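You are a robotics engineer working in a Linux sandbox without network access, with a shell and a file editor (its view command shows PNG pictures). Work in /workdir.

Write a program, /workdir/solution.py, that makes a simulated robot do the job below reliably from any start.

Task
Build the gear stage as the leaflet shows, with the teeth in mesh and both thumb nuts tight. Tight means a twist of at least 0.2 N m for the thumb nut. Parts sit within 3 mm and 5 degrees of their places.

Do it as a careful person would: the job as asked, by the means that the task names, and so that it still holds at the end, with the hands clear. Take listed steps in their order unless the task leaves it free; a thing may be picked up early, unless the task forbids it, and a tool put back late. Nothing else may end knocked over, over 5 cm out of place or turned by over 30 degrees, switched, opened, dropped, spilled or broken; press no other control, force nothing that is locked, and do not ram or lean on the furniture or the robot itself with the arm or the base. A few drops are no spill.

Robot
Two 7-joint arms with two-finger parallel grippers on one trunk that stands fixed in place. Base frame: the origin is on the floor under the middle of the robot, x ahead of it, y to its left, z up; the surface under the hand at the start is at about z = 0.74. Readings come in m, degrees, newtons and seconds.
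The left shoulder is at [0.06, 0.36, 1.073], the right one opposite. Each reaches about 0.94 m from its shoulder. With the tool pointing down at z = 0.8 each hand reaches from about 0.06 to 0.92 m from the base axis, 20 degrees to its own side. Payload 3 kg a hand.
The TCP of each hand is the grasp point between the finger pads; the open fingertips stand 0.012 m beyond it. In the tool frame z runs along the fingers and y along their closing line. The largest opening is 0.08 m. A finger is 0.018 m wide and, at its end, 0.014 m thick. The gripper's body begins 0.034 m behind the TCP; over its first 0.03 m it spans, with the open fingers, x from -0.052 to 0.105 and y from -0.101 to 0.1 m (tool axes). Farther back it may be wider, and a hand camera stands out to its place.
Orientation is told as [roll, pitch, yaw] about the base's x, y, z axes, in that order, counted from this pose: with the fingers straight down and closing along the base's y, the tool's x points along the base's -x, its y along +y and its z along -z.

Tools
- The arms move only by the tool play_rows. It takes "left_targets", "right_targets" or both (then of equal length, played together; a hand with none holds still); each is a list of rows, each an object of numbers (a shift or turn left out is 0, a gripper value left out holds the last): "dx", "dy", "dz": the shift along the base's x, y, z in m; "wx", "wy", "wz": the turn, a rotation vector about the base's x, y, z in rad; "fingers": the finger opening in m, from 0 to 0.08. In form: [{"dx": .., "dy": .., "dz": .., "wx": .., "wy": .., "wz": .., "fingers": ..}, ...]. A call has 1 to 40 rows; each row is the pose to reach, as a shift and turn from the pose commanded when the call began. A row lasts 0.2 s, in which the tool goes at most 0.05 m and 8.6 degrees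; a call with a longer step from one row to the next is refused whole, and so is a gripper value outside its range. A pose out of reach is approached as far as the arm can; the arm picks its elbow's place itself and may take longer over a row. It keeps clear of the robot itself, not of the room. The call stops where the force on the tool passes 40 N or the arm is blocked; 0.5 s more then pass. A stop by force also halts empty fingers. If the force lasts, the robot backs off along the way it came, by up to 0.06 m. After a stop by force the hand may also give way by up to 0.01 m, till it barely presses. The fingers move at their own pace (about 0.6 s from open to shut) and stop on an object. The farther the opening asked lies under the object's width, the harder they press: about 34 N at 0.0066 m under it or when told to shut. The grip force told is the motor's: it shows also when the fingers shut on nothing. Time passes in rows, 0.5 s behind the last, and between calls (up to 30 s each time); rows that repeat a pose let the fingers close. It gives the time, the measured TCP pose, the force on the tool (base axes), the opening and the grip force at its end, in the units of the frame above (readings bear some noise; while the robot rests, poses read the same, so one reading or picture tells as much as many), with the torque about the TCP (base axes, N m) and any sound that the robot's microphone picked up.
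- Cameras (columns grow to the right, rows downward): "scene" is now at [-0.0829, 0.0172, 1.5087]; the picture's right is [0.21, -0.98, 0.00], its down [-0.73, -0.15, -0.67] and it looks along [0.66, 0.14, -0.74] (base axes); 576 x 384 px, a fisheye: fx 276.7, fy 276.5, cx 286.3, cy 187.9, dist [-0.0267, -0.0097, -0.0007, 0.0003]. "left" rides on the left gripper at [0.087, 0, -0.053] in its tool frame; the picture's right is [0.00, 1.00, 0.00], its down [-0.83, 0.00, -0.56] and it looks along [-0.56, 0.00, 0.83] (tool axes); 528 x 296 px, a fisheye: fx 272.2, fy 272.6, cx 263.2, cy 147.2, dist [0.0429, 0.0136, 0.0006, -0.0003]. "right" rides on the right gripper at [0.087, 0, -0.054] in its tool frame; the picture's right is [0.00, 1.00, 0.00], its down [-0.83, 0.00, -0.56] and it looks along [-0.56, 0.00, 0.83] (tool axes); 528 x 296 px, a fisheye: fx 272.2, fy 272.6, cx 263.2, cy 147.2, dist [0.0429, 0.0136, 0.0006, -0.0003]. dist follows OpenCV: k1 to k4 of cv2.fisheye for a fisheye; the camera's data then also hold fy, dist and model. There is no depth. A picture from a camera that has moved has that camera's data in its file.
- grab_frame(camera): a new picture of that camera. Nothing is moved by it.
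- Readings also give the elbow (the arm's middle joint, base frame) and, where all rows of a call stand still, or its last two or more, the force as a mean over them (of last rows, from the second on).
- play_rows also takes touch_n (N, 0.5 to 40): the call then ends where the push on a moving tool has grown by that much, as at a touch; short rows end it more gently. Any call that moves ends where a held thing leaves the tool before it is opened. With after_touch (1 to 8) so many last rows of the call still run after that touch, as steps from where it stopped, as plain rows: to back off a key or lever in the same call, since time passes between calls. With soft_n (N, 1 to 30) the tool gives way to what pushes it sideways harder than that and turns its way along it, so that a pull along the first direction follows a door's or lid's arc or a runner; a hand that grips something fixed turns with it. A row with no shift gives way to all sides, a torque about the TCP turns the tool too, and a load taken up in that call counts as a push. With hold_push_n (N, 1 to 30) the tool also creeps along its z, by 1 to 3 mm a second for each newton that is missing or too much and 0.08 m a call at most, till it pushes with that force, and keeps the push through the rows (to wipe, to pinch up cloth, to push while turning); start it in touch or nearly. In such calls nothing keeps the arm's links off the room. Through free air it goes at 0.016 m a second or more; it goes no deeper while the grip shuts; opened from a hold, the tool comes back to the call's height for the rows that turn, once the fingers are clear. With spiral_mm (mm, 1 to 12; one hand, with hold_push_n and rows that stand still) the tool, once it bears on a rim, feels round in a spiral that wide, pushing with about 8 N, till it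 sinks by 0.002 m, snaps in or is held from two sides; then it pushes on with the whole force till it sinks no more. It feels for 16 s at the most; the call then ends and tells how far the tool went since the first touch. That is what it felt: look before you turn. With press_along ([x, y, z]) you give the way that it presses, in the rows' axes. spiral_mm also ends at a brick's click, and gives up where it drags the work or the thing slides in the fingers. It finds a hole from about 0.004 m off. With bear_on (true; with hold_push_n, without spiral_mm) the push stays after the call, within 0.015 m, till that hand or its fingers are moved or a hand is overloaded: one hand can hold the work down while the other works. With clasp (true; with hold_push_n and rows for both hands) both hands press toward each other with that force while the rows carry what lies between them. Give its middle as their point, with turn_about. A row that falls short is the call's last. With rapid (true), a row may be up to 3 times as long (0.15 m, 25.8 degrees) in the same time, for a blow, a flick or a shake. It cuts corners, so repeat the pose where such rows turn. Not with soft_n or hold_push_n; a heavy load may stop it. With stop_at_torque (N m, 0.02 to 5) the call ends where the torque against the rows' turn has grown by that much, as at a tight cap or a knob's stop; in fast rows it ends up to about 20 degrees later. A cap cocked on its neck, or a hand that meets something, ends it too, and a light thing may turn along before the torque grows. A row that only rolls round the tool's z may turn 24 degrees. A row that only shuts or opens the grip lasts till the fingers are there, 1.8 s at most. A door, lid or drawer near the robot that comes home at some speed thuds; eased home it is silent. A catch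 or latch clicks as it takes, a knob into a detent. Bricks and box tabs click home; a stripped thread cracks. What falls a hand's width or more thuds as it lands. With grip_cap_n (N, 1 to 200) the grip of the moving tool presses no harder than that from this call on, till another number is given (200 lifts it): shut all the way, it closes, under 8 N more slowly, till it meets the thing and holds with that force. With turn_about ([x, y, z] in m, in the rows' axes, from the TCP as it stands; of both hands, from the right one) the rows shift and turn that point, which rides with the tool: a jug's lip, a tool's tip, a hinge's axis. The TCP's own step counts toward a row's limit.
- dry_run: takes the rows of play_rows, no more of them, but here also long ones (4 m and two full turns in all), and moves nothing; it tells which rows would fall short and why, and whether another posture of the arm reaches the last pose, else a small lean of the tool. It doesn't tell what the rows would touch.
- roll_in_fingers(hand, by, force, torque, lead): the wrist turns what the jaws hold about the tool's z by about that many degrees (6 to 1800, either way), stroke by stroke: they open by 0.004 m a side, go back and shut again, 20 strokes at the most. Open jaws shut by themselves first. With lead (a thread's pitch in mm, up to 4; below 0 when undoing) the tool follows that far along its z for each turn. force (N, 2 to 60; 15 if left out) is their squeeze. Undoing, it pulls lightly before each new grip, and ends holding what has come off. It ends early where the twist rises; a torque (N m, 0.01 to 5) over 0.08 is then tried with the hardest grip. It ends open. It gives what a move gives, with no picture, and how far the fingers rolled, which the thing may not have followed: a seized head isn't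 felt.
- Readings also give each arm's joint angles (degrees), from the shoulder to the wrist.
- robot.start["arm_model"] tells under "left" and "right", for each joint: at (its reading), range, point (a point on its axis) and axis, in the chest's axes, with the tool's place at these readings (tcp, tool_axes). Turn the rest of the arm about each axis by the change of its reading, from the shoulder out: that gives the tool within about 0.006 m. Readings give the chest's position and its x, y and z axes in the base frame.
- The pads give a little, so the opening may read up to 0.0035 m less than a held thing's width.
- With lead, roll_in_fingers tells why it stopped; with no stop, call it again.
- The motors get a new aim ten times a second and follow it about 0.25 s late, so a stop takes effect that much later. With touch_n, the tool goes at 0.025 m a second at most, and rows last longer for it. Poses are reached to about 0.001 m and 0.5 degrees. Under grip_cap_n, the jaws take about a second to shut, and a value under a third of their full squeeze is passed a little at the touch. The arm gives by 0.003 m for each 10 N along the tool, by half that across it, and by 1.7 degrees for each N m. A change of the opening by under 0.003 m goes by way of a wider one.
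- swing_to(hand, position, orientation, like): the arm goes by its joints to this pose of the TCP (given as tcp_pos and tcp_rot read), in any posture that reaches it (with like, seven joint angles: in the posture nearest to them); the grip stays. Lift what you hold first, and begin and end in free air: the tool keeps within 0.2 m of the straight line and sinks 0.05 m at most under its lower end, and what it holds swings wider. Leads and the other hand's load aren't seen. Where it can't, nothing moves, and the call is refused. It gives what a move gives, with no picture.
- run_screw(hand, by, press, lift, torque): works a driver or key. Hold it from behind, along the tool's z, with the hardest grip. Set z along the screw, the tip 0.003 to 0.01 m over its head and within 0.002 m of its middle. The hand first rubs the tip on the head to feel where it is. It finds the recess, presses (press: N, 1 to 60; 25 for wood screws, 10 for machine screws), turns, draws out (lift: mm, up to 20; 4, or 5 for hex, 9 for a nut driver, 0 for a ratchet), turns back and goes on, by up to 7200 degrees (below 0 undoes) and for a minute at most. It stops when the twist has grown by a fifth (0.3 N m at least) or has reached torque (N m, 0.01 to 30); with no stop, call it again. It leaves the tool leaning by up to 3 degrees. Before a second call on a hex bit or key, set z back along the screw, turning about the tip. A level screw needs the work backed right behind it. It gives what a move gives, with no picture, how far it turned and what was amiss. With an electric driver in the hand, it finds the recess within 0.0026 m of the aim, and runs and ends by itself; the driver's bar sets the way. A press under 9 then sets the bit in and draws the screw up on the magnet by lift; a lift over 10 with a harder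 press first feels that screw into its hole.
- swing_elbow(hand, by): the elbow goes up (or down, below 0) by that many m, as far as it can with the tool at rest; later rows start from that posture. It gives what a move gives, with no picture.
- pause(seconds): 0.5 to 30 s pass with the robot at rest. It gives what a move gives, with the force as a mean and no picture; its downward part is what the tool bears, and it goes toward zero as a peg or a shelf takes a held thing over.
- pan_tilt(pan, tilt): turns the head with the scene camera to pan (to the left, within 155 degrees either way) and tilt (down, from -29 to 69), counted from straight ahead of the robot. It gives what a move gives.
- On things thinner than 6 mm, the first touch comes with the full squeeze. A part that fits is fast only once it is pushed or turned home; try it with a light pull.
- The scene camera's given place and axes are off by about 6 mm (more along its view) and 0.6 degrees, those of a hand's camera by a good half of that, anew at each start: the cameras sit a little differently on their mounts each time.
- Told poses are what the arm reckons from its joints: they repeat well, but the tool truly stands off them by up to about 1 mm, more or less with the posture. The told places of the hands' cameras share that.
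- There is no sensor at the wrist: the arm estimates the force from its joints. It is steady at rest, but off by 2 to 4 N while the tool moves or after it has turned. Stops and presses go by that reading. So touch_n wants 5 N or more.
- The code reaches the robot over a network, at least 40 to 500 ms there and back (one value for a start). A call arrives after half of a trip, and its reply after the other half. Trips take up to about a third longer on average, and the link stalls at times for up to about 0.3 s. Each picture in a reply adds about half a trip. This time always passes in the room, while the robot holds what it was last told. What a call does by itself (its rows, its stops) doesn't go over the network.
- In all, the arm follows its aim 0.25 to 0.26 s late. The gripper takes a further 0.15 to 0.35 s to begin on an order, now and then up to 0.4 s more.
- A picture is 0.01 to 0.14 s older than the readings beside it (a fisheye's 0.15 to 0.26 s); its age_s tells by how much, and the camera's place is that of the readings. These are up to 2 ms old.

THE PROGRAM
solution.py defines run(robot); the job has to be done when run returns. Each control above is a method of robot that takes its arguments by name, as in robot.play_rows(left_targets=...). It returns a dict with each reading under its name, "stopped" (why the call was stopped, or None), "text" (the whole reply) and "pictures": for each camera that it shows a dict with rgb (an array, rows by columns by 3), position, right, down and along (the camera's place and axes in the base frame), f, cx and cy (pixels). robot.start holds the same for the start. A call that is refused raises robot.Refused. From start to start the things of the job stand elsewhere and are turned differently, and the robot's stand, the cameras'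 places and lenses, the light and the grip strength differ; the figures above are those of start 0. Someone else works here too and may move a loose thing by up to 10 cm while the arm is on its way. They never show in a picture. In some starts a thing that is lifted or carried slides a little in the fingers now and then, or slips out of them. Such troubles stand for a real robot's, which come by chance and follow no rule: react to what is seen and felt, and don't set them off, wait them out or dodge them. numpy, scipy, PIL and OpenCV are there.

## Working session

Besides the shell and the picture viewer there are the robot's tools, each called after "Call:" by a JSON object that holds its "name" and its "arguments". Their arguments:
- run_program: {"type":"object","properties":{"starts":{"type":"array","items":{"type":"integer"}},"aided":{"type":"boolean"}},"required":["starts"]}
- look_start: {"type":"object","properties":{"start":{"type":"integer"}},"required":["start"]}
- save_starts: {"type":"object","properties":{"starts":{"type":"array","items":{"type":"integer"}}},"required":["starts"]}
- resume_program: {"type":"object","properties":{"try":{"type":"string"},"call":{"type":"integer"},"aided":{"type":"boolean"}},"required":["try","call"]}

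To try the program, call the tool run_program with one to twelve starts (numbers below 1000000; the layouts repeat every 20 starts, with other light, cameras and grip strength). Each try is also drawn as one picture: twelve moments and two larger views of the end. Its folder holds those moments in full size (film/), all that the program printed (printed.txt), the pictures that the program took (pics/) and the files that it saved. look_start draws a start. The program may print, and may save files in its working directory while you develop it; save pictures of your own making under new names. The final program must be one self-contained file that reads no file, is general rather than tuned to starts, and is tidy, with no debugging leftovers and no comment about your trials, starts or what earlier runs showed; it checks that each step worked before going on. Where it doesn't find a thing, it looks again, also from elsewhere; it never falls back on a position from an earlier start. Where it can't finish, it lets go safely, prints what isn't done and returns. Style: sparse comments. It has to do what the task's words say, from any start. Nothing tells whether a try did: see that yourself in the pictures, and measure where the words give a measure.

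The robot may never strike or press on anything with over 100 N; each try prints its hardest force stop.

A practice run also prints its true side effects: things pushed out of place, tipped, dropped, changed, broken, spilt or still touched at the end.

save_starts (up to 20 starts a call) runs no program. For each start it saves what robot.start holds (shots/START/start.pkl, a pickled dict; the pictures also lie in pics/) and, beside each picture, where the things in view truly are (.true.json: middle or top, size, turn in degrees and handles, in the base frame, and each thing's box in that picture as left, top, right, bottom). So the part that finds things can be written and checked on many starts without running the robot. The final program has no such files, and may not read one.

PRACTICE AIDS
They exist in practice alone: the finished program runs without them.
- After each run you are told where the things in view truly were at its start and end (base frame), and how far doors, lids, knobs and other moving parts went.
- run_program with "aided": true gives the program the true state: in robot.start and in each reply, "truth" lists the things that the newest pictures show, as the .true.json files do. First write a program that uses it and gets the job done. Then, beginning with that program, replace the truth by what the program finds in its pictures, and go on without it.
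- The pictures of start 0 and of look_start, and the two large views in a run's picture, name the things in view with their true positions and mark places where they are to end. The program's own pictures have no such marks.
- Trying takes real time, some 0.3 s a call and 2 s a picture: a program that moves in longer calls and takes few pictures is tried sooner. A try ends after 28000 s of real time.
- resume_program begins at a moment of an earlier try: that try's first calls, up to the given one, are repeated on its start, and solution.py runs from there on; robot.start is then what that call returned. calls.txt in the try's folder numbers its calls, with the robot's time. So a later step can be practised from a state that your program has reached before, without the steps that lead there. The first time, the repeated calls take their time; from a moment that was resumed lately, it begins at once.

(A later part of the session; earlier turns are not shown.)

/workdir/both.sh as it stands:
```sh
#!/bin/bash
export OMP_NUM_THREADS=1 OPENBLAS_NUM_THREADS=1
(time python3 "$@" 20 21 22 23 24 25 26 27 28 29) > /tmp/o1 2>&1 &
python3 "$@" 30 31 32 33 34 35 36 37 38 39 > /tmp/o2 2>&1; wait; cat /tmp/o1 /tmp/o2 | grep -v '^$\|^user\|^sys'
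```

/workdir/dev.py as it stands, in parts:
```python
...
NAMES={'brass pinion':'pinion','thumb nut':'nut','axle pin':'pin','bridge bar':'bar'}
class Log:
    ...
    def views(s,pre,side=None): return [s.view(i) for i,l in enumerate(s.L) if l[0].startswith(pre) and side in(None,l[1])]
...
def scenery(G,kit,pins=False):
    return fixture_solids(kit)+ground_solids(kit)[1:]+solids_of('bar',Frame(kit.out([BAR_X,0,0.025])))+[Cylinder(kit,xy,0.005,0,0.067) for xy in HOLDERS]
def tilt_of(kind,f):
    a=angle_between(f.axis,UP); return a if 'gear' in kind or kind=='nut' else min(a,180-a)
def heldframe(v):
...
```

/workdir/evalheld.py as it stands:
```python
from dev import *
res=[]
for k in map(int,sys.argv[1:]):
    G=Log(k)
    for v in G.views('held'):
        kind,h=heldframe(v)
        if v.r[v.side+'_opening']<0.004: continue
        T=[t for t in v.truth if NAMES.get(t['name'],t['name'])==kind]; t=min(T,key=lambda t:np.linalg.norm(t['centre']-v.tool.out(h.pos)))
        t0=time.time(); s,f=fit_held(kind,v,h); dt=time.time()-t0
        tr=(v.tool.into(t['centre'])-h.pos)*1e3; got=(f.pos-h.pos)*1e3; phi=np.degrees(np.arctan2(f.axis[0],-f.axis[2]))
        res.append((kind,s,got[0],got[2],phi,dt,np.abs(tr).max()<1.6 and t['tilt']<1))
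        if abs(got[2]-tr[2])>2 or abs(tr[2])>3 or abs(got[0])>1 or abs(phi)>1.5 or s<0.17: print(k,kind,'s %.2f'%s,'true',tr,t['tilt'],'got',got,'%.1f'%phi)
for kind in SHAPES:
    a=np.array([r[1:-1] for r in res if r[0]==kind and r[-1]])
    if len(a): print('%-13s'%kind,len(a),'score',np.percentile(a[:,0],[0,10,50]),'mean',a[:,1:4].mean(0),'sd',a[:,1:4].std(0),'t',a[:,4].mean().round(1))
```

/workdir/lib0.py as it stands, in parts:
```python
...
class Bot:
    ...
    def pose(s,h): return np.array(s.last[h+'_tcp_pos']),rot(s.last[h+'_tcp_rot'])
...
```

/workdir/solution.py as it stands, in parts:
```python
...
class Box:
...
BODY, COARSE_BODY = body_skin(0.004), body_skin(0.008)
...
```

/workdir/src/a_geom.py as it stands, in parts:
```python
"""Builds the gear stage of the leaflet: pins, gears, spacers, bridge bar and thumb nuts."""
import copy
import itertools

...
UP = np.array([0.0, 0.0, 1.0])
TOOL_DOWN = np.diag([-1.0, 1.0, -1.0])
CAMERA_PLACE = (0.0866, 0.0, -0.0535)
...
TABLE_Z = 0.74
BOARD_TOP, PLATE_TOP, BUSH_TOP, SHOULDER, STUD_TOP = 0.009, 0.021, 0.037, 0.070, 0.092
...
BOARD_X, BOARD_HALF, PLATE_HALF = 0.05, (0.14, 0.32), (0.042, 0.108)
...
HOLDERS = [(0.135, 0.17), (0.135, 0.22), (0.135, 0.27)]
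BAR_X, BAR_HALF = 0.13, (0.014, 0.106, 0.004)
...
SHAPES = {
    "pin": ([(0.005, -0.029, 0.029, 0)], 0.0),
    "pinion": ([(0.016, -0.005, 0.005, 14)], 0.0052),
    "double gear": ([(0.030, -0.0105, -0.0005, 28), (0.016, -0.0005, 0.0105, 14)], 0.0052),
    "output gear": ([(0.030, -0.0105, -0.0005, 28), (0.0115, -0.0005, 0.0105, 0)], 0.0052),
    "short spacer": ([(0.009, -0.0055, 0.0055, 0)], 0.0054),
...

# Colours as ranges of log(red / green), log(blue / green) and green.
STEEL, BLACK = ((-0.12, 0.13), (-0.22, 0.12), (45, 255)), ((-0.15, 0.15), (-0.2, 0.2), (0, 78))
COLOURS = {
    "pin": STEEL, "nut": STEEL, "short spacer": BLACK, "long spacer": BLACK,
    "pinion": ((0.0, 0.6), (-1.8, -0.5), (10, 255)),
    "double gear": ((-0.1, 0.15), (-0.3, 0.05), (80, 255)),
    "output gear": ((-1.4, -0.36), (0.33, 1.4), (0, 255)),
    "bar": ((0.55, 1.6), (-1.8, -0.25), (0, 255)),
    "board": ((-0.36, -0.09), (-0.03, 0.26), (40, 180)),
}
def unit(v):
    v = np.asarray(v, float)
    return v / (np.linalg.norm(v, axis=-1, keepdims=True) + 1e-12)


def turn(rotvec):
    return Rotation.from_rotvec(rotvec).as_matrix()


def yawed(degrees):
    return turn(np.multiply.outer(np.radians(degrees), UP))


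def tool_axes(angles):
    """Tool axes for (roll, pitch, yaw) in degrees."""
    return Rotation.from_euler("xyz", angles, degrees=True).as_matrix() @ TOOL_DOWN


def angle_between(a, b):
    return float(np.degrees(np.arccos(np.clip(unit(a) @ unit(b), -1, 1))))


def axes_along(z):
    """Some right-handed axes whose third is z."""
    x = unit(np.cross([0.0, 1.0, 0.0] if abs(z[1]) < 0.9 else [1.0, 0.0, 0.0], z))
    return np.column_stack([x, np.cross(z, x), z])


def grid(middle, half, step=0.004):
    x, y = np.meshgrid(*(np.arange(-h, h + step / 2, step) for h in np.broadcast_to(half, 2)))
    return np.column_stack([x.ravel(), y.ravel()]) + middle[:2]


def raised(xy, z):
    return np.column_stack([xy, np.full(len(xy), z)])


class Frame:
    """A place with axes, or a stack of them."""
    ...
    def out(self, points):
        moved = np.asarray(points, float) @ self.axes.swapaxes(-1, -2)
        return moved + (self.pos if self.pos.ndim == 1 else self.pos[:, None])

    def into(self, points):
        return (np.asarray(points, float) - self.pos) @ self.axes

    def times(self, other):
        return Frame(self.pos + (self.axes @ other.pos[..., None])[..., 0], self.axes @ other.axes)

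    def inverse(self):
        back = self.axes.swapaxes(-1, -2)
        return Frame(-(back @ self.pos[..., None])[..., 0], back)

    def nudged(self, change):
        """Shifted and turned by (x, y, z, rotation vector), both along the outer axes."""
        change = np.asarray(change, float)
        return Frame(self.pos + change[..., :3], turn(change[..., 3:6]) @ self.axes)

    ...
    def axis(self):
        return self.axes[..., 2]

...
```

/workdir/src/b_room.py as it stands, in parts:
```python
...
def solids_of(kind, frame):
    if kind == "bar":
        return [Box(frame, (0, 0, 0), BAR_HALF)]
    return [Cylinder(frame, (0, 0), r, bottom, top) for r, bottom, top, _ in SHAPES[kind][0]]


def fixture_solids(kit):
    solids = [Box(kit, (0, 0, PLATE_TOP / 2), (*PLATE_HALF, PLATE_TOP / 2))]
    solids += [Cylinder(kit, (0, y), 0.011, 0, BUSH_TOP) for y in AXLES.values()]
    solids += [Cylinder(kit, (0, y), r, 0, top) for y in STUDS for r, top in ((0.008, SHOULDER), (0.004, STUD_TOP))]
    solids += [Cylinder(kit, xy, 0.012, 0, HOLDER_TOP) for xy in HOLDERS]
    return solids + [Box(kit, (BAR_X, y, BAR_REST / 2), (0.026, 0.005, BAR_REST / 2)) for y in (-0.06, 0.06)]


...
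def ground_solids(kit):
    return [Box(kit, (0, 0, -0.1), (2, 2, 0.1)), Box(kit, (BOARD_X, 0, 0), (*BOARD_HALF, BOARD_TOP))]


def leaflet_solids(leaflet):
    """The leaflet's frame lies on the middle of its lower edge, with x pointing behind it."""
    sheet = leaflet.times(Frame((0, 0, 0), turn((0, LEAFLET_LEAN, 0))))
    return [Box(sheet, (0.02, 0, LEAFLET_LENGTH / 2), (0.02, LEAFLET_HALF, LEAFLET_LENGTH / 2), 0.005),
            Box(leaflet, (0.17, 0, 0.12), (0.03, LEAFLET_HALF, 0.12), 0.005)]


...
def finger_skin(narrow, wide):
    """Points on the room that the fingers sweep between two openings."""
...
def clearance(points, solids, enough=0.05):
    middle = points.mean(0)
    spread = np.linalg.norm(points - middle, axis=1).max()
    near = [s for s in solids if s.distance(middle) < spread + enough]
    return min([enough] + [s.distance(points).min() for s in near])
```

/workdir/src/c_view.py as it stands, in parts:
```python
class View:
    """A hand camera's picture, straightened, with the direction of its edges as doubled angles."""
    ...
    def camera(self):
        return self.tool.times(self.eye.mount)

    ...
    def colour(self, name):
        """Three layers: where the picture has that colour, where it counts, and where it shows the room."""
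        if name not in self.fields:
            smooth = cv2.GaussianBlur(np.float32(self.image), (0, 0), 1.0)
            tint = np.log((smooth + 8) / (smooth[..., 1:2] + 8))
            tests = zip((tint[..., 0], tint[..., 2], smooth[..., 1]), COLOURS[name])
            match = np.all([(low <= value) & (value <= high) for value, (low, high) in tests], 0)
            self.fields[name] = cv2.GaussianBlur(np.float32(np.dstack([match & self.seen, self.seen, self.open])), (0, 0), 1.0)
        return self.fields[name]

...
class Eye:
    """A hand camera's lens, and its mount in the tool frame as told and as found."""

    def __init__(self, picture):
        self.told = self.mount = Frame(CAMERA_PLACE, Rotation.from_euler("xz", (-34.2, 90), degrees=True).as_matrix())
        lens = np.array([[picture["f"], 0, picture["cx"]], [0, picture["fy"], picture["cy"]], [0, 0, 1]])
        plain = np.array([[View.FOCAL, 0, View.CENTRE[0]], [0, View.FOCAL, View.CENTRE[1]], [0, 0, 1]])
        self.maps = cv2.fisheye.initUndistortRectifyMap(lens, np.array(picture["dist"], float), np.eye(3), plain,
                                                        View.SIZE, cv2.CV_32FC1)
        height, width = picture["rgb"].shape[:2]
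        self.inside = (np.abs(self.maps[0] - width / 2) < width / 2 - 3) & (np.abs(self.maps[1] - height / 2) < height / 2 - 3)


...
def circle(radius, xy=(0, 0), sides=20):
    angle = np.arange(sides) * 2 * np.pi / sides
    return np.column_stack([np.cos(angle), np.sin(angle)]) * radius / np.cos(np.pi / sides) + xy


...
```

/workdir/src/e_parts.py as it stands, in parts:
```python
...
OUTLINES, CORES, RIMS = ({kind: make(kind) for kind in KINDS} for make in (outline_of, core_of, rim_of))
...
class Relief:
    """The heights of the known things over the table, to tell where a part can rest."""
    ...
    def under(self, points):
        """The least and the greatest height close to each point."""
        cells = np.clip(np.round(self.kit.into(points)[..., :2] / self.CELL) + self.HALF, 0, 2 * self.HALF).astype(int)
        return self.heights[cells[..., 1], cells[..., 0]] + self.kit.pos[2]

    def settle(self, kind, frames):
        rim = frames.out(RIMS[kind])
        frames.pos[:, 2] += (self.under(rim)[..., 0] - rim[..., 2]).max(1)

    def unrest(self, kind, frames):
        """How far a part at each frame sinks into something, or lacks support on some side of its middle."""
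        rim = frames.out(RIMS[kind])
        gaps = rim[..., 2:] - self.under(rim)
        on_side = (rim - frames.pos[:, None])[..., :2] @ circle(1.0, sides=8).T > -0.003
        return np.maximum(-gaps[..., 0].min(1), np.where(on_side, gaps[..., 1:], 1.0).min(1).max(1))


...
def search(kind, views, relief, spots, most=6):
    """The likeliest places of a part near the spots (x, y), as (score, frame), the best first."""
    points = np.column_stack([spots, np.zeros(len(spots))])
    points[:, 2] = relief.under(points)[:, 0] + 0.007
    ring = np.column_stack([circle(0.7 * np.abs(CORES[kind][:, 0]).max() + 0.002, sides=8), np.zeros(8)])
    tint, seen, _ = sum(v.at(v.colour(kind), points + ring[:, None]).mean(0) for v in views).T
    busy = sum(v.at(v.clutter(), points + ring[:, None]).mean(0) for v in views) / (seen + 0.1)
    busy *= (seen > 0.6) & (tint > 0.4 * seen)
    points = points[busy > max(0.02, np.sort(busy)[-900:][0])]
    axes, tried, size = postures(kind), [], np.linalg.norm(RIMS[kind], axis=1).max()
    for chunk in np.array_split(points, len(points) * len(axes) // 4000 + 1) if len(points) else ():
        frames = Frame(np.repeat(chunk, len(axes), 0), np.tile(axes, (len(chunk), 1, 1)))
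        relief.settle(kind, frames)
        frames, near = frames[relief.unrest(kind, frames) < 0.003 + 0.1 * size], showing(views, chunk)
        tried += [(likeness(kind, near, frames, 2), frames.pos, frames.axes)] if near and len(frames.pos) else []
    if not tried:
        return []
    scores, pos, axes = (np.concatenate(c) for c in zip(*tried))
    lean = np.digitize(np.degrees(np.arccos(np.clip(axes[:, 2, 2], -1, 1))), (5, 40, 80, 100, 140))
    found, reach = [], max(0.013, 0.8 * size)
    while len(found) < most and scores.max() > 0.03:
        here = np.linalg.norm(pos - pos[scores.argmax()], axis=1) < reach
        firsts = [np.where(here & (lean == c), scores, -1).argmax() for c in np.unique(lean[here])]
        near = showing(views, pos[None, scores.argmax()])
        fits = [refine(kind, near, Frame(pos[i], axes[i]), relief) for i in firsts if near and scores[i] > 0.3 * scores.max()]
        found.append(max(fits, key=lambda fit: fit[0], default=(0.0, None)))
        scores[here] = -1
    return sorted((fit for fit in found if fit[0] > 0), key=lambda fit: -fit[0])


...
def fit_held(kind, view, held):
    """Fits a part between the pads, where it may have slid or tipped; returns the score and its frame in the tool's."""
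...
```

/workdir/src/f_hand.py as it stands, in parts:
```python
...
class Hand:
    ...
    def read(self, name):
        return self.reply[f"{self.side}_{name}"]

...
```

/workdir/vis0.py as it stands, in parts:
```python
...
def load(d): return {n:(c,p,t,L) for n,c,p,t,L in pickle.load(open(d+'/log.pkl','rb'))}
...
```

```bash
cd /workdir && python3 - <<'E'
s=open('src/c_view.py').read()
s=s.replace('''smooth = cv2.GaussianBlur(np.float32(self.image), (0, 0), 1.0)
            tint = np.log((smooth + 8) / (smooth[..., 1:2] + 8))
            tests = zip((tint[..., 0], tint[..., 2], smooth[..., 1]), COLOURS[name])''','''smooth = cv2.GaussianBlur(np.float32(self.image) + 8, (0, 0), 1.0) * self.eye.gain
            tint = np.log(smooth / smooth[..., 1:2])
            tests = zip((tint[..., 0], tint[..., 2], smooth[..., 1] - 8), COLOURS[name])''')
s=s.replace('''    """A hand camera's lens, and its mount in the tool frame as told and as found."""

    def __init__(self, picture):
''','''    """A hand camera's lens, its white balance by a picture of the table, and its mount as told and as found."""

    def __init__(self, picture):
        pixels = picture["rgb"].reshape(-1, 3) + 8.0
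        light = pixels[np.argsort(pixels[:, 1])[len(pixels) // 2:-len(pixels) // 10]]
        self.gain = np.float32((167, 168, 160) / np.median(light, 0))
''')
open('src/c_view.py','w').write(s)
s=open('src/a_geom.py').read()
s=s.replace('(-0.3, 0.05), (80, 255))','(-0.3, 0.05), (55, 255))').replace('"board": ((-0.36, -0.09), (-0.03, 0.26), (40, 180))','"board": ((-0.36, -0.08), (0.0, 0.26), (40, 180))')
open('src/a_geom.py','w').write(s)
E
./both.sh evalheld.py | grep -v '^2[1349] '; ./both.sh evalsurvey.py; ./both.sh evalclose.py AC | grep -v '^[0-9]'
```

```text
25 long spacer s 0.27 true [-0.69  0.09 -0.9 ] 0 got [-1.45  0.    0.11] 1.1
26 pin s 0.12 true [-2.94  0.58 -0.81] 1 got [-0.72  0.   -2.76] 0.9
26 short spacer s 0.14 true [ 2.09  0.23 -2.5 ] 1 got [ 0.01  0.   -0.79] 0.0
pin           26 score [0.22 0.33 0.4 ] mean [ 0.03 -0.09 -0.3 ] sd [0.07 0.59 0.16] t 0.2
pinion        2 score [0.37 0.37 0.39] mean [0.14 0.28 0.16] sd [0.08 0.24 0.07] t 0.1
double gear   2 score [0.36 0.36 0.36] mean [ 0.3  -1.13  0.13] sd [0.23 0.17 0.11] t 0.4
output gear   2 score [0.21 0.21 0.22] mean [0.16 0.76 0.04] sd [0.01 0.31 0.01] t 0.2
short spacer  5 score [0.21 0.21 0.25] mean [-0.11 -0.04  0.08] sd [0.04 0.73 0.04] t 0.1
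long spacer   4 score [0.18 0.19 0.25] mean [-0.52  0.3   0.33] sd [0.55 0.38 0.44] t 0.1
nut           3 score [0.3  0.31 0.33] mean [ 0.12 -0.03  0.01] sd [0.09 0.53 0.05] t 0.1
real	0m12.076s
30 pin s 0.42 true [ 0.14  0.44 12.4 ] 0 got [-0.22  0.   12.91] 0.2
36 pin s 0.36 true [ 0.59 -0.12  0.3 ] 0 got [0.11 0.   1.15] -1.6
37 double gear s 0.31 true [0.2  0.05 3.9 ] 0 got [0.65 0.   3.11] 0.5
38 pin s 0.44 true [-0.06  0.96  5.1 ] 0 got [-0.1   0.   14.03] -0.1
39 long spacer s 0.25 true [ 0.2   0.19 -0.3 ] 0 got [-1.13  0.   -0.34] 1.3
pin           27 score [0.2  0.29 0.43] mean [ 0.04 -0.23 -0.35] sd [0.13 0.49 0.38] t 0.2
pinion        3 score [0.36 0.36 0.4 ] mean [0.18 0.03 0.14] sd [0.21 0.47 0.12] t 0.2
double gear   3 score [0.26 0.26 0.27] mean [ 0.17 -0.42  0.03] sd [0.01 0.55 0.08] t 0.3
output gear   3 score [0.25 0.26 0.29] mean [ 0.09 -0.09  0.01] sd [0.07 0.63 0.03] t 0.4
short spacer  5 score [0.22 0.23 0.26] mean [-0.08  0.48  0.14] sd [0.03 0.59 0.07] t 0.1
long spacer   5 score [0.23 0.24 0.28] mean [-0.38  0.17  0.35] sd [0.39 0.73 0.47] t 0.1
nut           6 score [0.28 0.29 0.33] mean [0.06 0.17 0.02] sd [0.06 0.62 0.04] t 0.2
22 pinion [ 0.19 -0.08  0.01] 35 views 5 s 0.12 false 0.00 
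24 double gear [0.04 0.33 0.02] 14 views 2 s 0.18 false 0.05 [ 20.76 318.24  37.02]
25 output gear [ 0.17 -0.31  0.02] 0 views 3 s 0.17 false 0.01 [ 154.59 -295.7    23.18]
25 pinion [0.29 0.26 0.01] 0 views 3 s 0.07 false 0.00 
25 long spacer [-0.08  0.29  0.02] 0 views 2 s 0.15 false 0.00 
26 output gear [ 0.02 -0.23  0.02] 0 views 2 s 0.17 false 0.04 [  11.99 -218.01   39.39]
26 double gear [0.21 0.3  0.02] 10 views 3 s 0.09 false 0.04 [191.56 314.57  19.98]
26 pinion [-0.04  0.32  0.01] 34 views 2 s 0.15 false 0.00 
27 pinion [0.18 0.13 0.01] 0 views 5 s 0.15 false 0.00 
28 nut [0.2  0.02 0.01] 13 views 4 s 0.25 false 0.21 [-170.2  -403.59   13.87]
29 double gear [0.28 0.25 0.01] 0 views 3 s 0.06 false 0.06 [-117.85  138.17   12.36]
pinion        10 score [0.07 0.11 0.27] false [0.   0.01 0.05] t 0.8 err [1.03 2.68]
double gear   10 score [0.06 0.09 0.27] false [0.05 0.06 0.07] t 7.3 err [2.06 3.82]
output gear   10 score [0.17 0.17 0.35] false [0.03 0.05 0.05] t 2.2 err [1.06 1.69]
short spacer  20 score [0.43 0.45 0.49] false [0.   0.01 0.13] t 0.9 err [1.35 2.15]
long spacer   10 score [0.15 0.4  0.55] false [0. 0. 0.] t 1.2 err [0.95 2.47]
nut           20 score [0.24 0.27 0.44] false [0.2  0.27 0.27] t 4.5 err [1.14 2.19]
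real	2m49.990s
30 nut [ 0.17 -0.21  0.02] 0 views 4 s 0.34 false 0.31 [-172.46 -383.71   13.21]
30 nut [ 0.16 -0.3   0.02] 0 views 4 s 0.31 false 0.31 [-172.46 -383.71   13.21]
31 pinion [0.07 0.31 0.01] 0 views 4 s 0.18 false 0.00 
34 output gear [ 0.04 -0.34  0.02] 11 views 2 s 0.17 false 0.03 [  21.09 -315.33   23.51]
35 double gear [0.3  0.31 0.01] 0 views 2 s 0.14 false 0.04 [338.13 313.27  12.54]
38 pinion [0.17 0.07 0.01] 0 views 5 s 0.19 false 0.00 
pinion        10 score [0.18 0.19 0.34] false [0. 0. 0.] t 0.7 err [1.19 1.51]
double gear   10 score [0.14 0.22 0.37] false [0.05 0.08 0.2 ] t 6.0 err [1.33 2.07]
output gear   10 score [0.17 0.24 0.26] false [0.03 0.04 0.07] t 3.1 err [0.96 1.75]
short spacer  20 score [0.38 0.45 0.5 ] false [0.   0.21 0.33] t 0.9 err [1.16 2.47]
long spacer   10 score [0.38 0.48 0.55] false [0.   0.03 0.3 ] t 1.0 err [1.11 1.55]
nut           20 score [0.31 0.32 0.47] false [0.22 0.24 0.31] t 4.2 err [1.41 2.09]
pinion        10 score [0.31 0.4  0.47] err mean [-0.    0.16 -0.51 -0.09] sd [0.67 0.65 0.28 2.23] 2nd 0.18 t 0.4 rival 0.0
double gear   10 score [0.34 0.45 0.51] err mean [0.1  0.17 0.33 0.05] sd [0.43 0.49 0.5  0.29] 2nd 0.07 t 1.7 rival 0.0
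output gear   10 score [0.42 0.43 0.47] err mean [-0.13 -0.02 -0.3   0.4 ] sd [0.3  0.32 0.68 0.41] 2nd 0.05 t 1.3 rival 0.0
short spacer  20 score [0.38 0.43 0.51] err mean [ 0.    0.08 -0.43  1.85] sd [0.49 0.36 0.84 1.18] 2nd 0.5 t 0.3 rival 0.37
long spacer   10 score [0.49 0.5  0.64] err mean [ 0.3   0.05 -0.92  1.16] sd [0.66 0.86 0.43 1.22] 2nd 0.0 t 0.3 rival 0.35
nut           20 score [0.32 0.4  0.44] err mean [ 0.11  0.01 -0.69  0.58] sd [0.32 0.32 0.59 1.37] 2nd 0.48 t 0.8 rival 0.0
real	1m6.276s
pinion        10 score [0.41 0.43 0.48] err mean [-0.01  0.14 -0.29  0.67] sd [0.39 0.32 0.4  0.43] 2nd 0.2 t 0.4 rival 0.0
double gear   10 score [0.48 0.5  0.53] err mean [-0.07  0.2  -0.13  0.18] sd [0.35 0.43 0.4  0.24] 2nd 0.08 t 1.6 rival 0.0
output gear   10 score [0.41 0.44 0.48] err mean [-0.17  0.16 -0.03  0.4 ] sd [0.28 0.37 0.74 0.35] 2nd 0.06 t 1.2 rival 0.0
short spacer  20 score [0.42 0.48 0.51] err mean [ 0.01  0.11 -0.3   1.52] sd [0.35 0.39 0.58 0.77] 2nd 0.0 t 0.3 rival 0.34
long spacer   9 score [0.57 0.58 0.63] err mean [ 0.12 -0.07 -1.08  0.89] sd [0.36 0.63 0.73 1.33] 2nd 0.15 t 0.3 rival 0.45
nut           20 score [0.28 0.36 0.44] err mean [ 0.08  0.12 -0.38  1.31] sd [0.39 0.46 0.5  1.88] 2nd 0.35 t 0.7 rival 0.0
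```

```bash
cd /workdir
cat > src/f_hand.py <<'E'


class Trouble(Exception):
    """A step did not go as it should."""


class Hand:
    """One arm, with the pose last commanded: a position and (roll, pitch, yaw), the yaw not wrapped."""

    def __init__(self, robot, side):
        self.robot, self.side, self.reply, self.eye = robot, side, robot.start, None
        self.sign = 1 if side == "left" else -1
        model = robot.start["arm_model"][side]
        self.shoulder = np.array(model["point"][0]) + robot.start["chest position"]
        self.wrist_range = model["range"][6]
        self.failed = []
        self.resync()

    def read(self, name):
        return self.reply[f"{self.side}_{name}"]

    @property
    def tool(self):
        return Frame(self.read("tcp_pos"), tool_axes(self.read("tcp_rot")))

    def azimuth(self, pos):
        return np.degrees(np.arctan2(pos[..., 1] - self.shoulder[1], pos[..., 0] - self.shoulder[0]))

    def resync(self):
        self.pos, self.angles = np.array(self.read("tcp_pos")), np.array(self.read("tcp_rot"))
        by_wrist = self.azimuth(self.pos) + self.sign * self.read("joint angles")[6]
        self.angles[2] += 360 * round((by_wrist - self.angles[2]) / 360)

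    def strain(self, tools):
        """A cost that grows as the arm comes near its shortest and its longest reach, and is infinite beyond."""
        wrist = tools.pos - 0.21 * tools.axis - self.shoulder
        stretch = np.hypot(np.hypot(wrist[..., 0], wrist[..., 1]) - 0.088, wrist[..., 2])
        cost = np.interp(stretch, (0.21, 0.27, 0.45, 0.66, 0.71), (1.0, 0.05, 0.0, 0.15, 1.0))
        return np.where((stretch > 0.21) & (stretch < 0.71), cost, np.inf)

    def stances(self, tools):
        """The angles for each tool frame, and what it costs to take it."""
        angles = Rotation.from_matrix(tools.axes @ TOOL_DOWN).as_euler("xyz", degrees=True)
        middle = self.azimuth(tools.pos) + self.sign * np.mean(self.wrist_range)
        twist = (angles[:, 2] - middle + 180) % 360 - 180
        angles[:, 2] = middle + twist
        spare = np.ptp(self.wrist_range) / 2 - np.abs(twist) - 0.3 * lean_of(-tools.axis)
        cost = self.strain(tools) + np.abs(angles[:, 2] - self.angles[2]) / 1000 + np.clip(40 - spare, 0, None) / 200
        for pos, bad in self.failed:
            cost += 0.7 * np.exp(-np.linalg.norm(tools.pos - pos, axis=1) / 0.05 - np.linalg.norm(angles - bad, axis=1) / 40)
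        return angles, np.where(spare > 15, cost, np.inf)

    def play(self, poses, fingers=None, **options):
        """Plays poses as rows; tells whether they all ran."""
        for first in range(0, len(poses), 22):
            batch, start, rows = poses[first:first + 22], tool_axes(self.angles), []
            for pos, angles in batch:
                spin = Rotation.from_matrix(tool_axes(angles) @ start.T).as_rotvec()
                rows.append(dict(zip(("dx", "dy", "dz", "wx", "wy", "wz"), map(float, (*(pos - self.pos), *spin)))))
                if fingers is not None:
                    rows[-1]["fingers"] = float(np.clip(fingers, 0, 0.08))
            self.reply = self.robot.play_rows(**{f"{self.side}_targets": rows}, **options)
            stopped = self.reply["stopped"] or ("out of reach" in self.reply["text"] and "out of reach")
            if stopped and "row's line" in stopped and "touch_n" in options:
                way = unit(batch[-1][0] - self.pos)
                self.pos = self.pos + way * ((self.tool.pos - self.pos) @ way)
            elif stopped or "hold_push_n" in options:
                self.resync()
            else:
                self.pos, self.angles = batch[-1]
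            if stopped:
                return False
        return True

    def go(self, pos=None, angles=None, fingers=None, step=0.04, via=(), **options):
        poses, here = [], (self.pos, self.angles)
        for there in (*via, (pos, angles)):
            there = [np.array(old if new is None else new, float) for old, new in zip(here, there)]
            poses += between(here, there, step)
            here = there
        return self.play(poses, fingers, **options)

    def rise(self, height):
        return self.go(self.pos + height * UP, step=0.02)

    def feel(self, z, force=8):
        """Goes slowly down to that height; tells whether it touched something on the way."""
        return not self.go(np.append(self.pos[:2], z), step=0.003, touch_n=force)

    def grip(self, opening):
        self.play([(self.pos, self.angles)], opening)

    def look(self):
        picture = self.robot.grab_frame(camera=self.side)["pictures"][self.side]
        self.eye = self.eye or Eye(picture)
        return View(picture, self.eye, self.read("tcp_pos"), self.read("opening"))


def between(a, b, step, degrees=8.0):
    count = int(max(1, np.ceil(np.linalg.norm(b[0] - a[0]) / step), np.ceil(np.abs(b[1] - a[1]).sum() / degrees)))
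    return [(a[0] + (b[0] - a[0]) * f, a[1] + (b[1] - a[1]) * f) for f in np.arange(1, count + 1) / count]
E
cat > src/g_plan.py <<'E'


Part = collections.namedtuple("Part", "kind frame score")
Hold = collections.namedtuple("Hold", "kind frame width plain")
SPINS = np.arange(0, 360, 15.0)
OPEN_HAND = np.vstack([COARSE_BODY, finger_skin(0.0, 0.08)[::3]])

# Looks as (slant of the line of sight, pitch of the tool, distance), the best first.
NEAR_LOOKS = ((32, 0, 0.17), (24, 0, 0.18), (42, 0, 0.19), (15, 20, 0.19), (48, -15, 0.2), (32, 0, 0.23), (58, -22, 0.25))
FAR_LOOKS = ((22, 12, 0.27), (32, 0, 0.27), (8, 22, 0.27), (42, -8, 0.3), (52, -18, 0.34))


class Bench:
    """Where the kit, the leaflet and the parts are; each arm sees the kit a little differently."""

    def __init__(self, kit, leaflet):
        self.kit, self.leaflet, self.loose, self.built = kit, leaflet, [], []

    def parts(self, but=None):
        placed = [Part(kind, self.kit.times(seat), 1.0) for kind, seat in self.built]
        return [solid for part in placed + self.loose if part is not but for solid in solids_of(part.kind, part.frame)]

    def solids(self, but=None):
        return fixture_solids(self.kit) + self.parts(but) + leaflet_solids(self.leaflet)

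    def relief(self, but=None):
        return Relief(self.kit, ground_solids(self.kit)[1:] + fixture_solids(self.kit) + self.parts(but))

    def forget(self, part):
        self.loose = [other for other in self.loose if other is not part]


def choose(costs, room, enough, least, patience=400):
    """The index of the best trade between a cost and the room that is left, or None."""
    best, best_cost = None, np.inf
    for index in np.argsort(costs)[:patience]:
        if costs[index] >= best_cost:
            break
        have = room(index)
        cost = costs[index] + (1 - min(have / enough, 1)) ** 2
        if have >= least and cost < best_cost:
            best, best_cost = index, cost
    return best


def route(hand, bench, goal, cargo):
    """Corner poses of a free way: straight, or up, across (drawn back from the leaflet if need be) and down."""
    skin, solids, start = np.vstack([OPEN_HAND, *cargo]), bench.solids(), (hand.pos, hand.angles)

    def room(corners):
        poses = corners[:1] + [pose for a, b in zip(corners, corners[1:]) for pose in between(a, b, 0.02, 10)]
        tools = Frame([pos for pos, _ in poses], tool_axes([angles for _, angles in poses]))
        if np.isinf(hand.strain(tools[2:-2])).any():
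            return -1.0
        return min(clearance(points, solids, 0.02) for points in tools.out(skin))

    def over(pose, z, back):
        return np.append(pose[0][:2], max(pose[0][2], z)) - back * bench.leaflet.axes[:, 0], pose[1]

    if min(start[0][2], goal[0][2]) > TABLE_Z + 0.08 and room([start, goal]) >= 0.02:
        return [goal]
    clear = TABLE_Z + STUD_TOP + 0.025 - min((skin @ tool_axes(angles)[2]).min() for _, angles in (start, goal))
    best, best_room = None, -np.inf
    for z, (first, last) in itertools.product((clear, 1.06), sorted(itertools.product((0, 0.07, 0.15, 0.25), repeat=2), key=sum)):
        corners = [over(start, z, 0), over(start, z, first), over(goal, z, last), over(goal, z, 0)]
        have = room(corners)
        if have > best_room:
            best, best_room = corners, have
        if have >= min(0.015, room(corners[:1]), room(corners[-1:])) - 0.001 and have > 0:
            break
    return [b for a, b in zip([start] + best, best + [goal]) if not np.allclose(np.hstack(a), np.hstack(b))] or [goal]


def viewpoint(hand, bench, point, looks, taken=(), but=None, heading=None):
    """A pose with a free look at the point, from another side than the views taken."""
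    slant, pitch, distance = np.repeat(looks, len(SPINS), 0).T
    yaw, solids = np.tile(SPINS, len(looks)), bench.solids(but)
    rays = Rotation.from_euler("yz", np.column_stack([-slant, yaw]), degrees=True).apply(-UP)
    cameras, axes = point - rays * distance[:, None], tool_axes(np.column_stack([0 * yaw, pitch, yaw]))
    tools = Frame(cameras - axes @ CAMERA_PLACE, axes)
    angles, costs = hand.stances(tools)
    costs += 0.04 * (np.arange(len(yaw)) // len(SPINS))
    if heading is not None:
        costs += np.abs(angles[:, 2] - heading) / 200
    for view in taken:
        costs += np.clip(40 - np.degrees(np.arccos(np.clip(rays @ unit(point - view.camera.pos), -1, 1))), 0, None) / 20
    sights = point + raised(circle(0.009, sides=5), 0.004) - rays[:, None, None] * np.arange(0.012, 0.13, 0.006)[:, None, None]
    costs += 0.8 * np.any([solid.distance(sights) < 0 for solid in solids], (0, 2)).mean(1)
    solids = bench.solids() + [Box(bench.kit, (0, 0, 0), (2, 2, 0.04))]
    best = choose(costs, lambda i: clearance(tools[i].out(OPEN_HAND), solids), 0.025, 0.008)
    if best is None:
        raise Trouble(f"the {hand.side} hand has no free look at {np.round(point, 2)}")
    return tools.pos[best], angles[best]


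def plain_holds(kind):
    """Holds from above, with the fingers along the part's axis."""
    height, width = GRIPS[kind]
    if kind == "bar":
        return [Hold(kind, Frame((x, 0, height + dz), TOOL_DOWN @ yawed(90)), width, True)
                for x in (0, 0.021, -0.021) for dz in (0, 0.0035)]
    return [Hold(kind, Frame((0, 0, height + dz), TOOL_DOWN), width, True) for dz in (0, 0.002)]


def leaning_holds(kind, flipped):
    """Holds at an angle from which the part can be set on its foot, or on its side if it is flipped; with costs."""
    radius, bottom, top, _ = max(SHAPES[kind][0])
    line = np.outer(np.linspace(0.012 if kind == "pin" else bottom, top, 11), UP)
    holds, costs = [], []
    for lean, (x, z) in itertools.product(np.arange(-180, 180, 7.5), grid((0, 0.005), (0.006, 0.005), 0.002)):
        frame = Frame((x, 0, z), turn((0, np.radians(lean), 0)) @ TOOL_DOWN).times(Frame(-line[5]))
        x, _, z = frame.out(line).T
        cover = np.clip(np.min([0.009 - np.abs(x), 0.011 - z, z + 0.008], 0) / 0.003, 0, 1).mean()
        hold = Hold(kind, frame, 2 * radius, False)
        pitch, left, drop = laying(hold, flipped)
        if cover > 0.25 and (left < 20 and drop < 0.0015 if kind != "pin" else abs(lean) < 70):
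            holds.append(hold)
            costs.append(1.5 - cover + (abs(lean) / 100 if kind == "pin" else left / 40 + max(drop, -0.002) * 100))
    return holds, costs


def laying(hold, flipped):
    """The tool's pitch to set a held part down, the degrees it then still leans, and how far it would drop."""
    left = np.abs(lean_of(LAYING_AXES @ hold.frame.axis) - 90 * flipped)
    best = (left + 0.01 * np.abs(LAYING_PITCHES)).argmin()
    up = LAYING_AXES[best, 2]
    drop = (hold.frame.out(RIMS[hold.kind]) @ up).min() - (corners((-0.009, 0, 0), (0.009, 0, 0.012)) @ up).min()
    return LAYING_PITCHES[best], left[best], drop


LAYING_PITCHES = np.arange(-26, 46, 2.0)
LAYING_AXES = tool_axes(np.outer(LAYING_PITCHES, (0, 1, 0)))


def spun(kind, frame):
    """The frames that a part's symmetry makes of one."""
    return frame.times(Frame((0, 0, 0), yawed(SPINS[::12] if kind == "bar" else SPINS))).axes


def hand_room(tool, width, gap, solids, ground):
    """The room round a hand that comes straight down to a pose, with the fingers a gap wider than the part."""
    points = tool.out(hand_skin(round(width, 4), gap))
    if clearance(points, ground, 0.002) < 0.0006:
        return -1.0
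    room = clearance(points, solids, 0.01)
    for rise in (0.012, 0.03, 0.06, 0.11) if room > 0 else ():
        room = min(room, clearance(points[::3] + rise * UP, solids, 0.01))
    return room


@functools.lru_cache(None)
def hand_skin(width, gap):
    return np.vstack([BODY, finger_skin(width, min(width + gap, 0.08))])


def plan_grasp(hand, bench, part, holds, costs):
    """The best of the holds for a loose part, as (hold, opening, position, angles), or None."""
    kind, frame = part.kind, part.frame
    ends = [frame] if kind == "bar" else [Frame(frame.pos, axes_along(sign * frame.axis)) for sign in (1, -1)[:3 - len(SHAPES[kind][0])]]
    axes = np.concatenate([spun(kind, end) for end in ends])
    index = np.repeat(np.arange(len(holds)), len(axes))
    held = Frame([hold.frame.pos for hold in holds], [hold.frame.axes for hold in holds])
    tools = Frame(frame.pos, np.tile(axes, (len(holds), 1, 1))).times(held.inverse()[index])
    tips = tools.out(corners((-0.009, -holds[0].width / 2, 0), (0.009, holds[0].width / 2, 0.012)))
    sound = (lean_of(-tools.axis) < 56) & (tips[..., 2] > bench.relief(part).under(tips)[..., 0].clip(None, TABLE_Z + BOARD_TOP)).all(1)
    if not sound.any():
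        return None
    tools, index = tools[sound], index[sound]
    angles, strains = hand.stances(tools)
    totals = np.concatenate([strains + np.array(costs)[index] + np.abs(angles[:, 0]) / 100 + extra for extra in GAPS.values()])
    solids, ground, count = bench.solids(part), ground_solids(bench.kit), len(index)
    gaps = list(GAPS)
    best = choose(totals, lambda i: hand_room(tools[i % count], holds[index[i % count]].width, gaps[i // count], solids, ground),
                  0.007, 0.0005, 2500)
    if best is None:
        return None
    hold = holds[index[best % count]]
    return hold, hold.width + gaps[best // count], tools.pos[best % count], angles[best % count]


# How much wider than a part the fingers open, and what each gap costs.
GAPS = {0.014: 0.0, 0.007: 0.25}


def plan_seating(hand, bench, hold, seat):
    """The best pose that puts a held part at a frame, as (position, angles), or None."""
    tools = Frame(seat.pos, spun(hold.kind, seat)).times(hold.frame.inverse())
    angles, costs = hand.stances(tools)
    solids, ground = bench.solids(), ground_solids(bench.kit)
    best = choose(costs, lambda i: hand_room(tools[i], hold.width, 0.01, solids, ground), 0.01, -0.0005)
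    return None if best is None else (tools.pos[best], angles[best])


def plan_laying(hand, bench, hold, flipped):
    """A pose that sets a held part down on a free and level spot of the board, as (position, angles), or None."""
    pitch = laying(hold, flipped)[0]
    spots = bench.kit.out(raised(grid((BOARD_X, 0), np.subtract(BOARD_HALF, 0.04), 0.02), BOARD_TOP))
    solids = bench.solids()
    free = np.min([solid.distance(spots + 0.01 * UP) for solid in solids], 0) - np.abs(RIMS[hold.kind]).max()
    spots, free = spots[free > 0.01], free[free > 0.01]
    axes = tool_axes([(0, pitch, yaw) for yaw in SPINS])
    skin = np.vstack([hold.frame.out(RIMS[hold.kind]), hand_skin(round(hold.width, 4), 0.014)])
    lift = -(skin @ axes[0, 2]).min() * UP - axes @ hold.frame.pos * (1, 1, 0)
    tools = Frame((spots[:, None] + lift).reshape(-1, 3), np.tile(axes, (len(spots), 1, 1)))
    angles, costs = hand.stances(tools)
    costs += np.repeat(20 * np.clip(0.04 - free, 0, None), len(SPINS)) + np.linalg.norm(tools.pos - hand.pos, axis=1)
    best = choose(costs, lambda i: hand_room(tools[i], hold.width, 0.014, solids, []), 0.01, 0.003)
    return None if best is None else (tools.pos[best], angles[best])
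E
python3 - <<'E'
s=open('/workdir/src/a_geom.py').read()
s=s.replace("import copy\nimport itertools","import collections\nimport copy\nimport functools\nimport itertools")
s=s.replace('''# Colours as''','''# For a hold from above: the height of the TCP over the part's middle, and the width between the pads.
GRIPS = {"pin": (0.016, 0.010), "pinion": (0.0085, 0.032), "double gear": (0.013, 0.032), "output gear": (0.013, 0.023),
         "short spacer": (0.008, 0.018), "long spacer": (0.0065, 0.018), "nut": (0.0075, 0.0256), "bar": (0.006, 0.028)}

# Colours as''')
s=s.replace('''def angle_between(a, b):
    return float(np.degrees(np.arccos(np.clip(unit(a) @ unit(b), -1, 1))))


def axes_along(z):
    """Some right-handed axes whose third is z."""
    x = unit(np.cross([0.0, 1.0, 0.0] if abs(z[1]) < 0.9 else [1.0, 0.0, 0.0], z))
    return np.column_stack([x, np.cross(z, x), z])
''','''def lean_of(axis):
    return np.degrees(np.arccos(np.clip(axis[..., 2], -1, 1)))


def axes_along(z):
    """Right-handed axes whose third is z and whose second is level."""
    y = unit(np.cross(UP, z)) if abs(z[2]) < 0.99999 else np.array([0.0, 1.0, 0.0])
    return np.column_stack([np.cross(y, z), y, z])
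''')
open('/workdir/src/a_geom.py','w').write(s)
s=open('/workdir/src/e_parts.py').read()
s=s.replace("np.degrees(np.arccos(np.clip(axes[:, 2, 2], -1, 1)))","lean_of(axes[..., 2])")
open('/workdir/src/e_parts.py','w').write(s)
s=open('/workdir/dev.py').read()
s=s.replace("a=angle_between(f.axis,UP)","a=float(lean_of(f.axis))")
open('/workdir/dev.py','w').write(s)
E
python3 - <<'E'
import json
for k in range(20):
    T=json.load(open('/workdir/shots/%d/pics/000_scene.true.json'%k))['things']
    if k==6: print([t for t in T if t.get('tilt')][:2])
E
```

```text
[{'name': 'brass pinion', 'centre': [0.42, 0.193, 0.753], 'size': [0.032, 0.031, 0.01], 'yaw': 136.0, 'tilt': 34, 'foot_top_z': [0.736, 0.769], 'box': [173, 258, 182, 269]}, {'name': 'double gear', 'centre': [0.669, 0.169, 0.755], 'size': [0.059, 0.059, 0.021], 'yaw': -41.0, 'tilt': 10, 'foot_top_z': [0.738, 0.773], 'box': [172, 203, 187, 215]}]
```

```bash
cd /workdir && cat >> src/e_parts.py <<'E'


def rested(kind, frame, relief):
    """The frame set exactly upright, level or upside down, if the part can rest that way where it lies."""
    if kind == "bar" or len(SHAPES[kind][0]) == 1:
        frame = Frame(frame.pos, frame.axes @ TOOL_DOWN) if frame.axis[2] < 0 else frame
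    lean = lean_of(frame.axis)
    off = np.radians(90 * round(lean / 90) - lean)
    even = frame.nudged([[0, 0, 0, *(off * unit(np.cross(UP, frame.axis)))]])
    relief.settle(kind, even)
    fits = abs(off) * np.linalg.norm(RIMS[kind], axis=1).max() < 0.003 and abs(off) < 0.2
    return even[0] if fits and abs(even.pos[0, 2] - frame.pos[2]) < 0.004 and relief.unrest(kind, even)[0] < 0.001 else frame
E
cat >> src/g_plan.py <<'E'


def choose_grasp(hand, bench, part):
    lean = lean_of(part.frame.axis)
    holds = plain_holds(part.kind)
    grasp = plan_grasp(hand, bench, part, holds, 0.3 * np.arange(len(holds))) if lean < 45 else None
    if grasp is None and part.kind != "bar":
        grasp = plan_grasp(hand, bench, part, *leaning_holds(part.kind, lean > 115))
    return grasp
E
sed -i 's/^def leaning_holds/@functools.lru_cache(None)\ndef leaning_holds/' src/g_plan.py
cat > mkparts.py <<'E'
from dev import *
for k in map(int,sys.argv[1:]):
    G=Log(k); out=[]
    for n,side,p,tr,r in G.L:
        if not n.startswith('A '): continue
        name=' '.join(n.split()[1:-2]); kind=NAMES.get(name,name); xy=np.array(n.split()[-2:],float)
        vs=G.views(tuple(a+n[1:] for a in 'AC'),side); kit=G.kits[side]; rel=Relief(kit,scenery(G,kit))
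        T=[t for t in vs[0].truth if t['name']==name and np.linalg.norm(t['centre'][:2]-xy)<0.002]
        f=search(kind,vs,rel,grid(xy,0.02,0.003),1)
        if not f or not T: print(k,n,'none'); continue
        fr=rested(kind,f[0][1],rel); out.append((kind,fr.pos,fr.axes,T[0]))
    pickle.dump(out,open('tmp/parts%d.pkl'%k,'wb'))
E
./both.sh mkparts.py
cat > evalplan.py <<'E'
from dev import *
class R: start=pickle.load(open('shots/0/start.pkl','rb'))
H=[Hand(R,s) for s in('left','right')]
for k in map(int,sys.argv[1:]):
    G=Log(k); B=Bench(G.kits['left'],G.leaf); P=pickle.load(open('tmp/parts%d.pkl'%k,'rb'))
    B.loose=[Part(kd,Frame(p,a),1) for kd,p,a,t in P]+[Part('bar',B.kit.times(Frame((BAR_X,0,0.025))),1)]+[Part('pin',B.kit.times(Frame((*xy,0.038))),1) for xy in HOLDERS]
    for i,part in enumerate(B.loose):
        t0=time.time(); h=min(H,key=lambda h:h.strain(Frame(part.frame.pos,TOOL_DOWN))); g=choose_grasp(h,B,part); dt=time.time()-t0
        lean=float(lean_of(part.frame.axis)); tt=P[i][3]['tilt'] if i<len(P) else 0; st=float(h.strain(Frame(part.frame.pos,TOOL_DOWN)))
        s='%d %s %s %s lean %.0f/%d strain %.2f'%(k,part.kind,B.kit.into(part.frame.pos)[:2],h.side[0],lean,tt,st)
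        if g is None: print(s,'NO GRASP'); continue
        hold,op,pos,ang=g; room=hand_room(Frame(pos,tool_axes(ang)),hold.width,round(op-hold.width,3),B.solids(part),ground_solids(B.kit))
        own=min(clearance(part.frame.out(RIMS[part.kind])+dz*UP,B.solids(part)) for dz in(0.005,0.01,0.02,0.04))
        if not hold.plain:
            l=plan_laying(h,B,hold,False); s+=' hold %s lay %s %s'%(hold.frame.pos[::2]*1e3,np.round(laying(hold,False),4),l and l[1])
        if not hold.plain or room<0.004 or (own<0.003 and i<len(P)) or (lean<1)!=(tt<1) or st>0.3 or op-hold.width<0.01 or dt>1: print(s,'ang',ang.round(),'gap %.0f room %.1f own %.1f t %.1f'%((op-hold.width)*1e3,room*1e3,own*1e3,dt))
E
./both.sh evalplan.py
```

```text
real	0m55.094s
20 short spacer [ 0.21 -0.08] r lean 0/0 strain 0.06 ang [ 0. -0.  0.] gap 14 room 1.1 own 13.9 t 0.2
21 short spacer [0.14 0.13] l lean 0/0 strain 0.03 ang [  0.  -0. -90.] gap 14 room 3.1 own 14.3 t 0.7
21 output gear [-0.09 -0.29] l lean 17/17 strain 0.75 ang [  0. -17.  -0.] gap 14 room 10.0 own 50.0 t 0.0
22 pinion [ 0.19 -0.08] r lean 35/35 strain 0.37 hold [4. 8.] lay [-26.   11.5  -0. ] [  0. -26.  -0.] ang [ 9. -3. 11.] gap 14 room 10.0 own 22.2 t 0.1
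22 nut [-0.1  -0.11] r lean 49/51 strain 0.01 hold [-5.77  7.77] lay [44.  1. -0.] [  0.  44. -30.] ang [-0. -4.  3.] gap 14 room 10.0 own 45.7 t 0.1
23 nut [0.2  0.01] r lean 11/13 strain 0.08 hold [4.96 6.31] lay [-22.    0.5  -0. ] [  0. -22.   0.] ang [ -0. -11.  -5.] gap 14 room 10.0 own 27.0 t 0.1
25 pinion [0.29 0.26] l lean 0/0 strain 0.08 hold [6. 8.] lay [-8.   0.5 -0. ] [ 0. -8.  0.] ang [ -0.  -8. -60.] gap 14 room 6.5 own 49.6 t 1.3
26 long spacer [0.22 0.11] r lean 90/90 strain 0.12 hold [-2. 10.] lay [44.   16.   -0.01] [  0.  44. -15.] ang [ -0. -30.  -0.] gap 14 room 2.3 own 19.4 t 0.4
26 nut [-0.1  -0.14] l lean 12/12 strain 0.12 hold [-6.33  6.48] lay [ 8.   0.5 -0. ] [0. 8. 0.] ang [ 0. -5.  7.] gap 14 room 10.0 own 50.0 t 0.1
27 nut [ 0.14 -0.33] r lean 54/53 strain 0.01 hold [-5.77  7.77] lay [44.  1. -0.] [  0.  44. -30.] ang [ 0. -9. 89.] gap 14 room 10.0 own 50.0 t 0.0
28 nut [0.2  0.02] r lean 11/13 strain 0.13 hold [4.96 6.31] lay [-22.    0.5  -0. ] [  0. -22.   0.] ang [ -0. -12.   9.] gap 14 room 10.0 own 42.9 t 0.1
real	0m10.479s
30 short spacer [-0.07 -0.3 ] r lean 0/0 strain 0.88 ang [-0. -0. -0.] gap 14 room 10.0 own 50.0 t 0.0
30 bar [0.13 0.  ] r lean 0/0 strain 0.02 ang [ 0.  0. 90.] gap 7 room 3.1 own 5.0 t 0.1
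31 long spacer [ 0.21 -0.05] r lean 90/90 strain 0.79 hold [-2. 10.] lay [44.   16.   -0.01] [ 0. 44.  0.] ang [  0. -30.   2.] gap 14 room 4.4 own 37.0 t 0.2
35 pinion [ 0.1  -0.08] r lean 0/0 strain 0.01 ang [ -0.  -0. 195.] gap 14 room 0.7 own 1.3 t 0.7
35 short spacer [ 0.21 -0.24] r lean 90/90 strain 0.02 hold [0. 8.] lay [44. 16.  0.] [ 0. 44.  0.] ang [ -0. -30.  -4.] gap 14 room 10.0 own 50.0 t 0.1
35 nut [ 0.18 -0.34] r lean 90/90 strain 0.00 hold [1.52 5.98] lay [-26.   11.5  -0. ] [  0. -26.   0.] ang [  0.  52. -74.] gap 14 room 10.0 own 50.0 t 0.1
36 nut [-0.02 -0.33] r lean 50/51 strain 0.02 hold [-4.96  6.31] lay [22.   0.5 -0. ] [ 0. 22.  0.] ang [  0. -28.  88.] gap 14 room 10.0 own 38.6 t 0.0
38 pinion [0.17 0.07] l lean 0/0 strain 0.10 ang [-0. -0.  0.] gap 14 room 1.3 own 0.9 t 0.9
```

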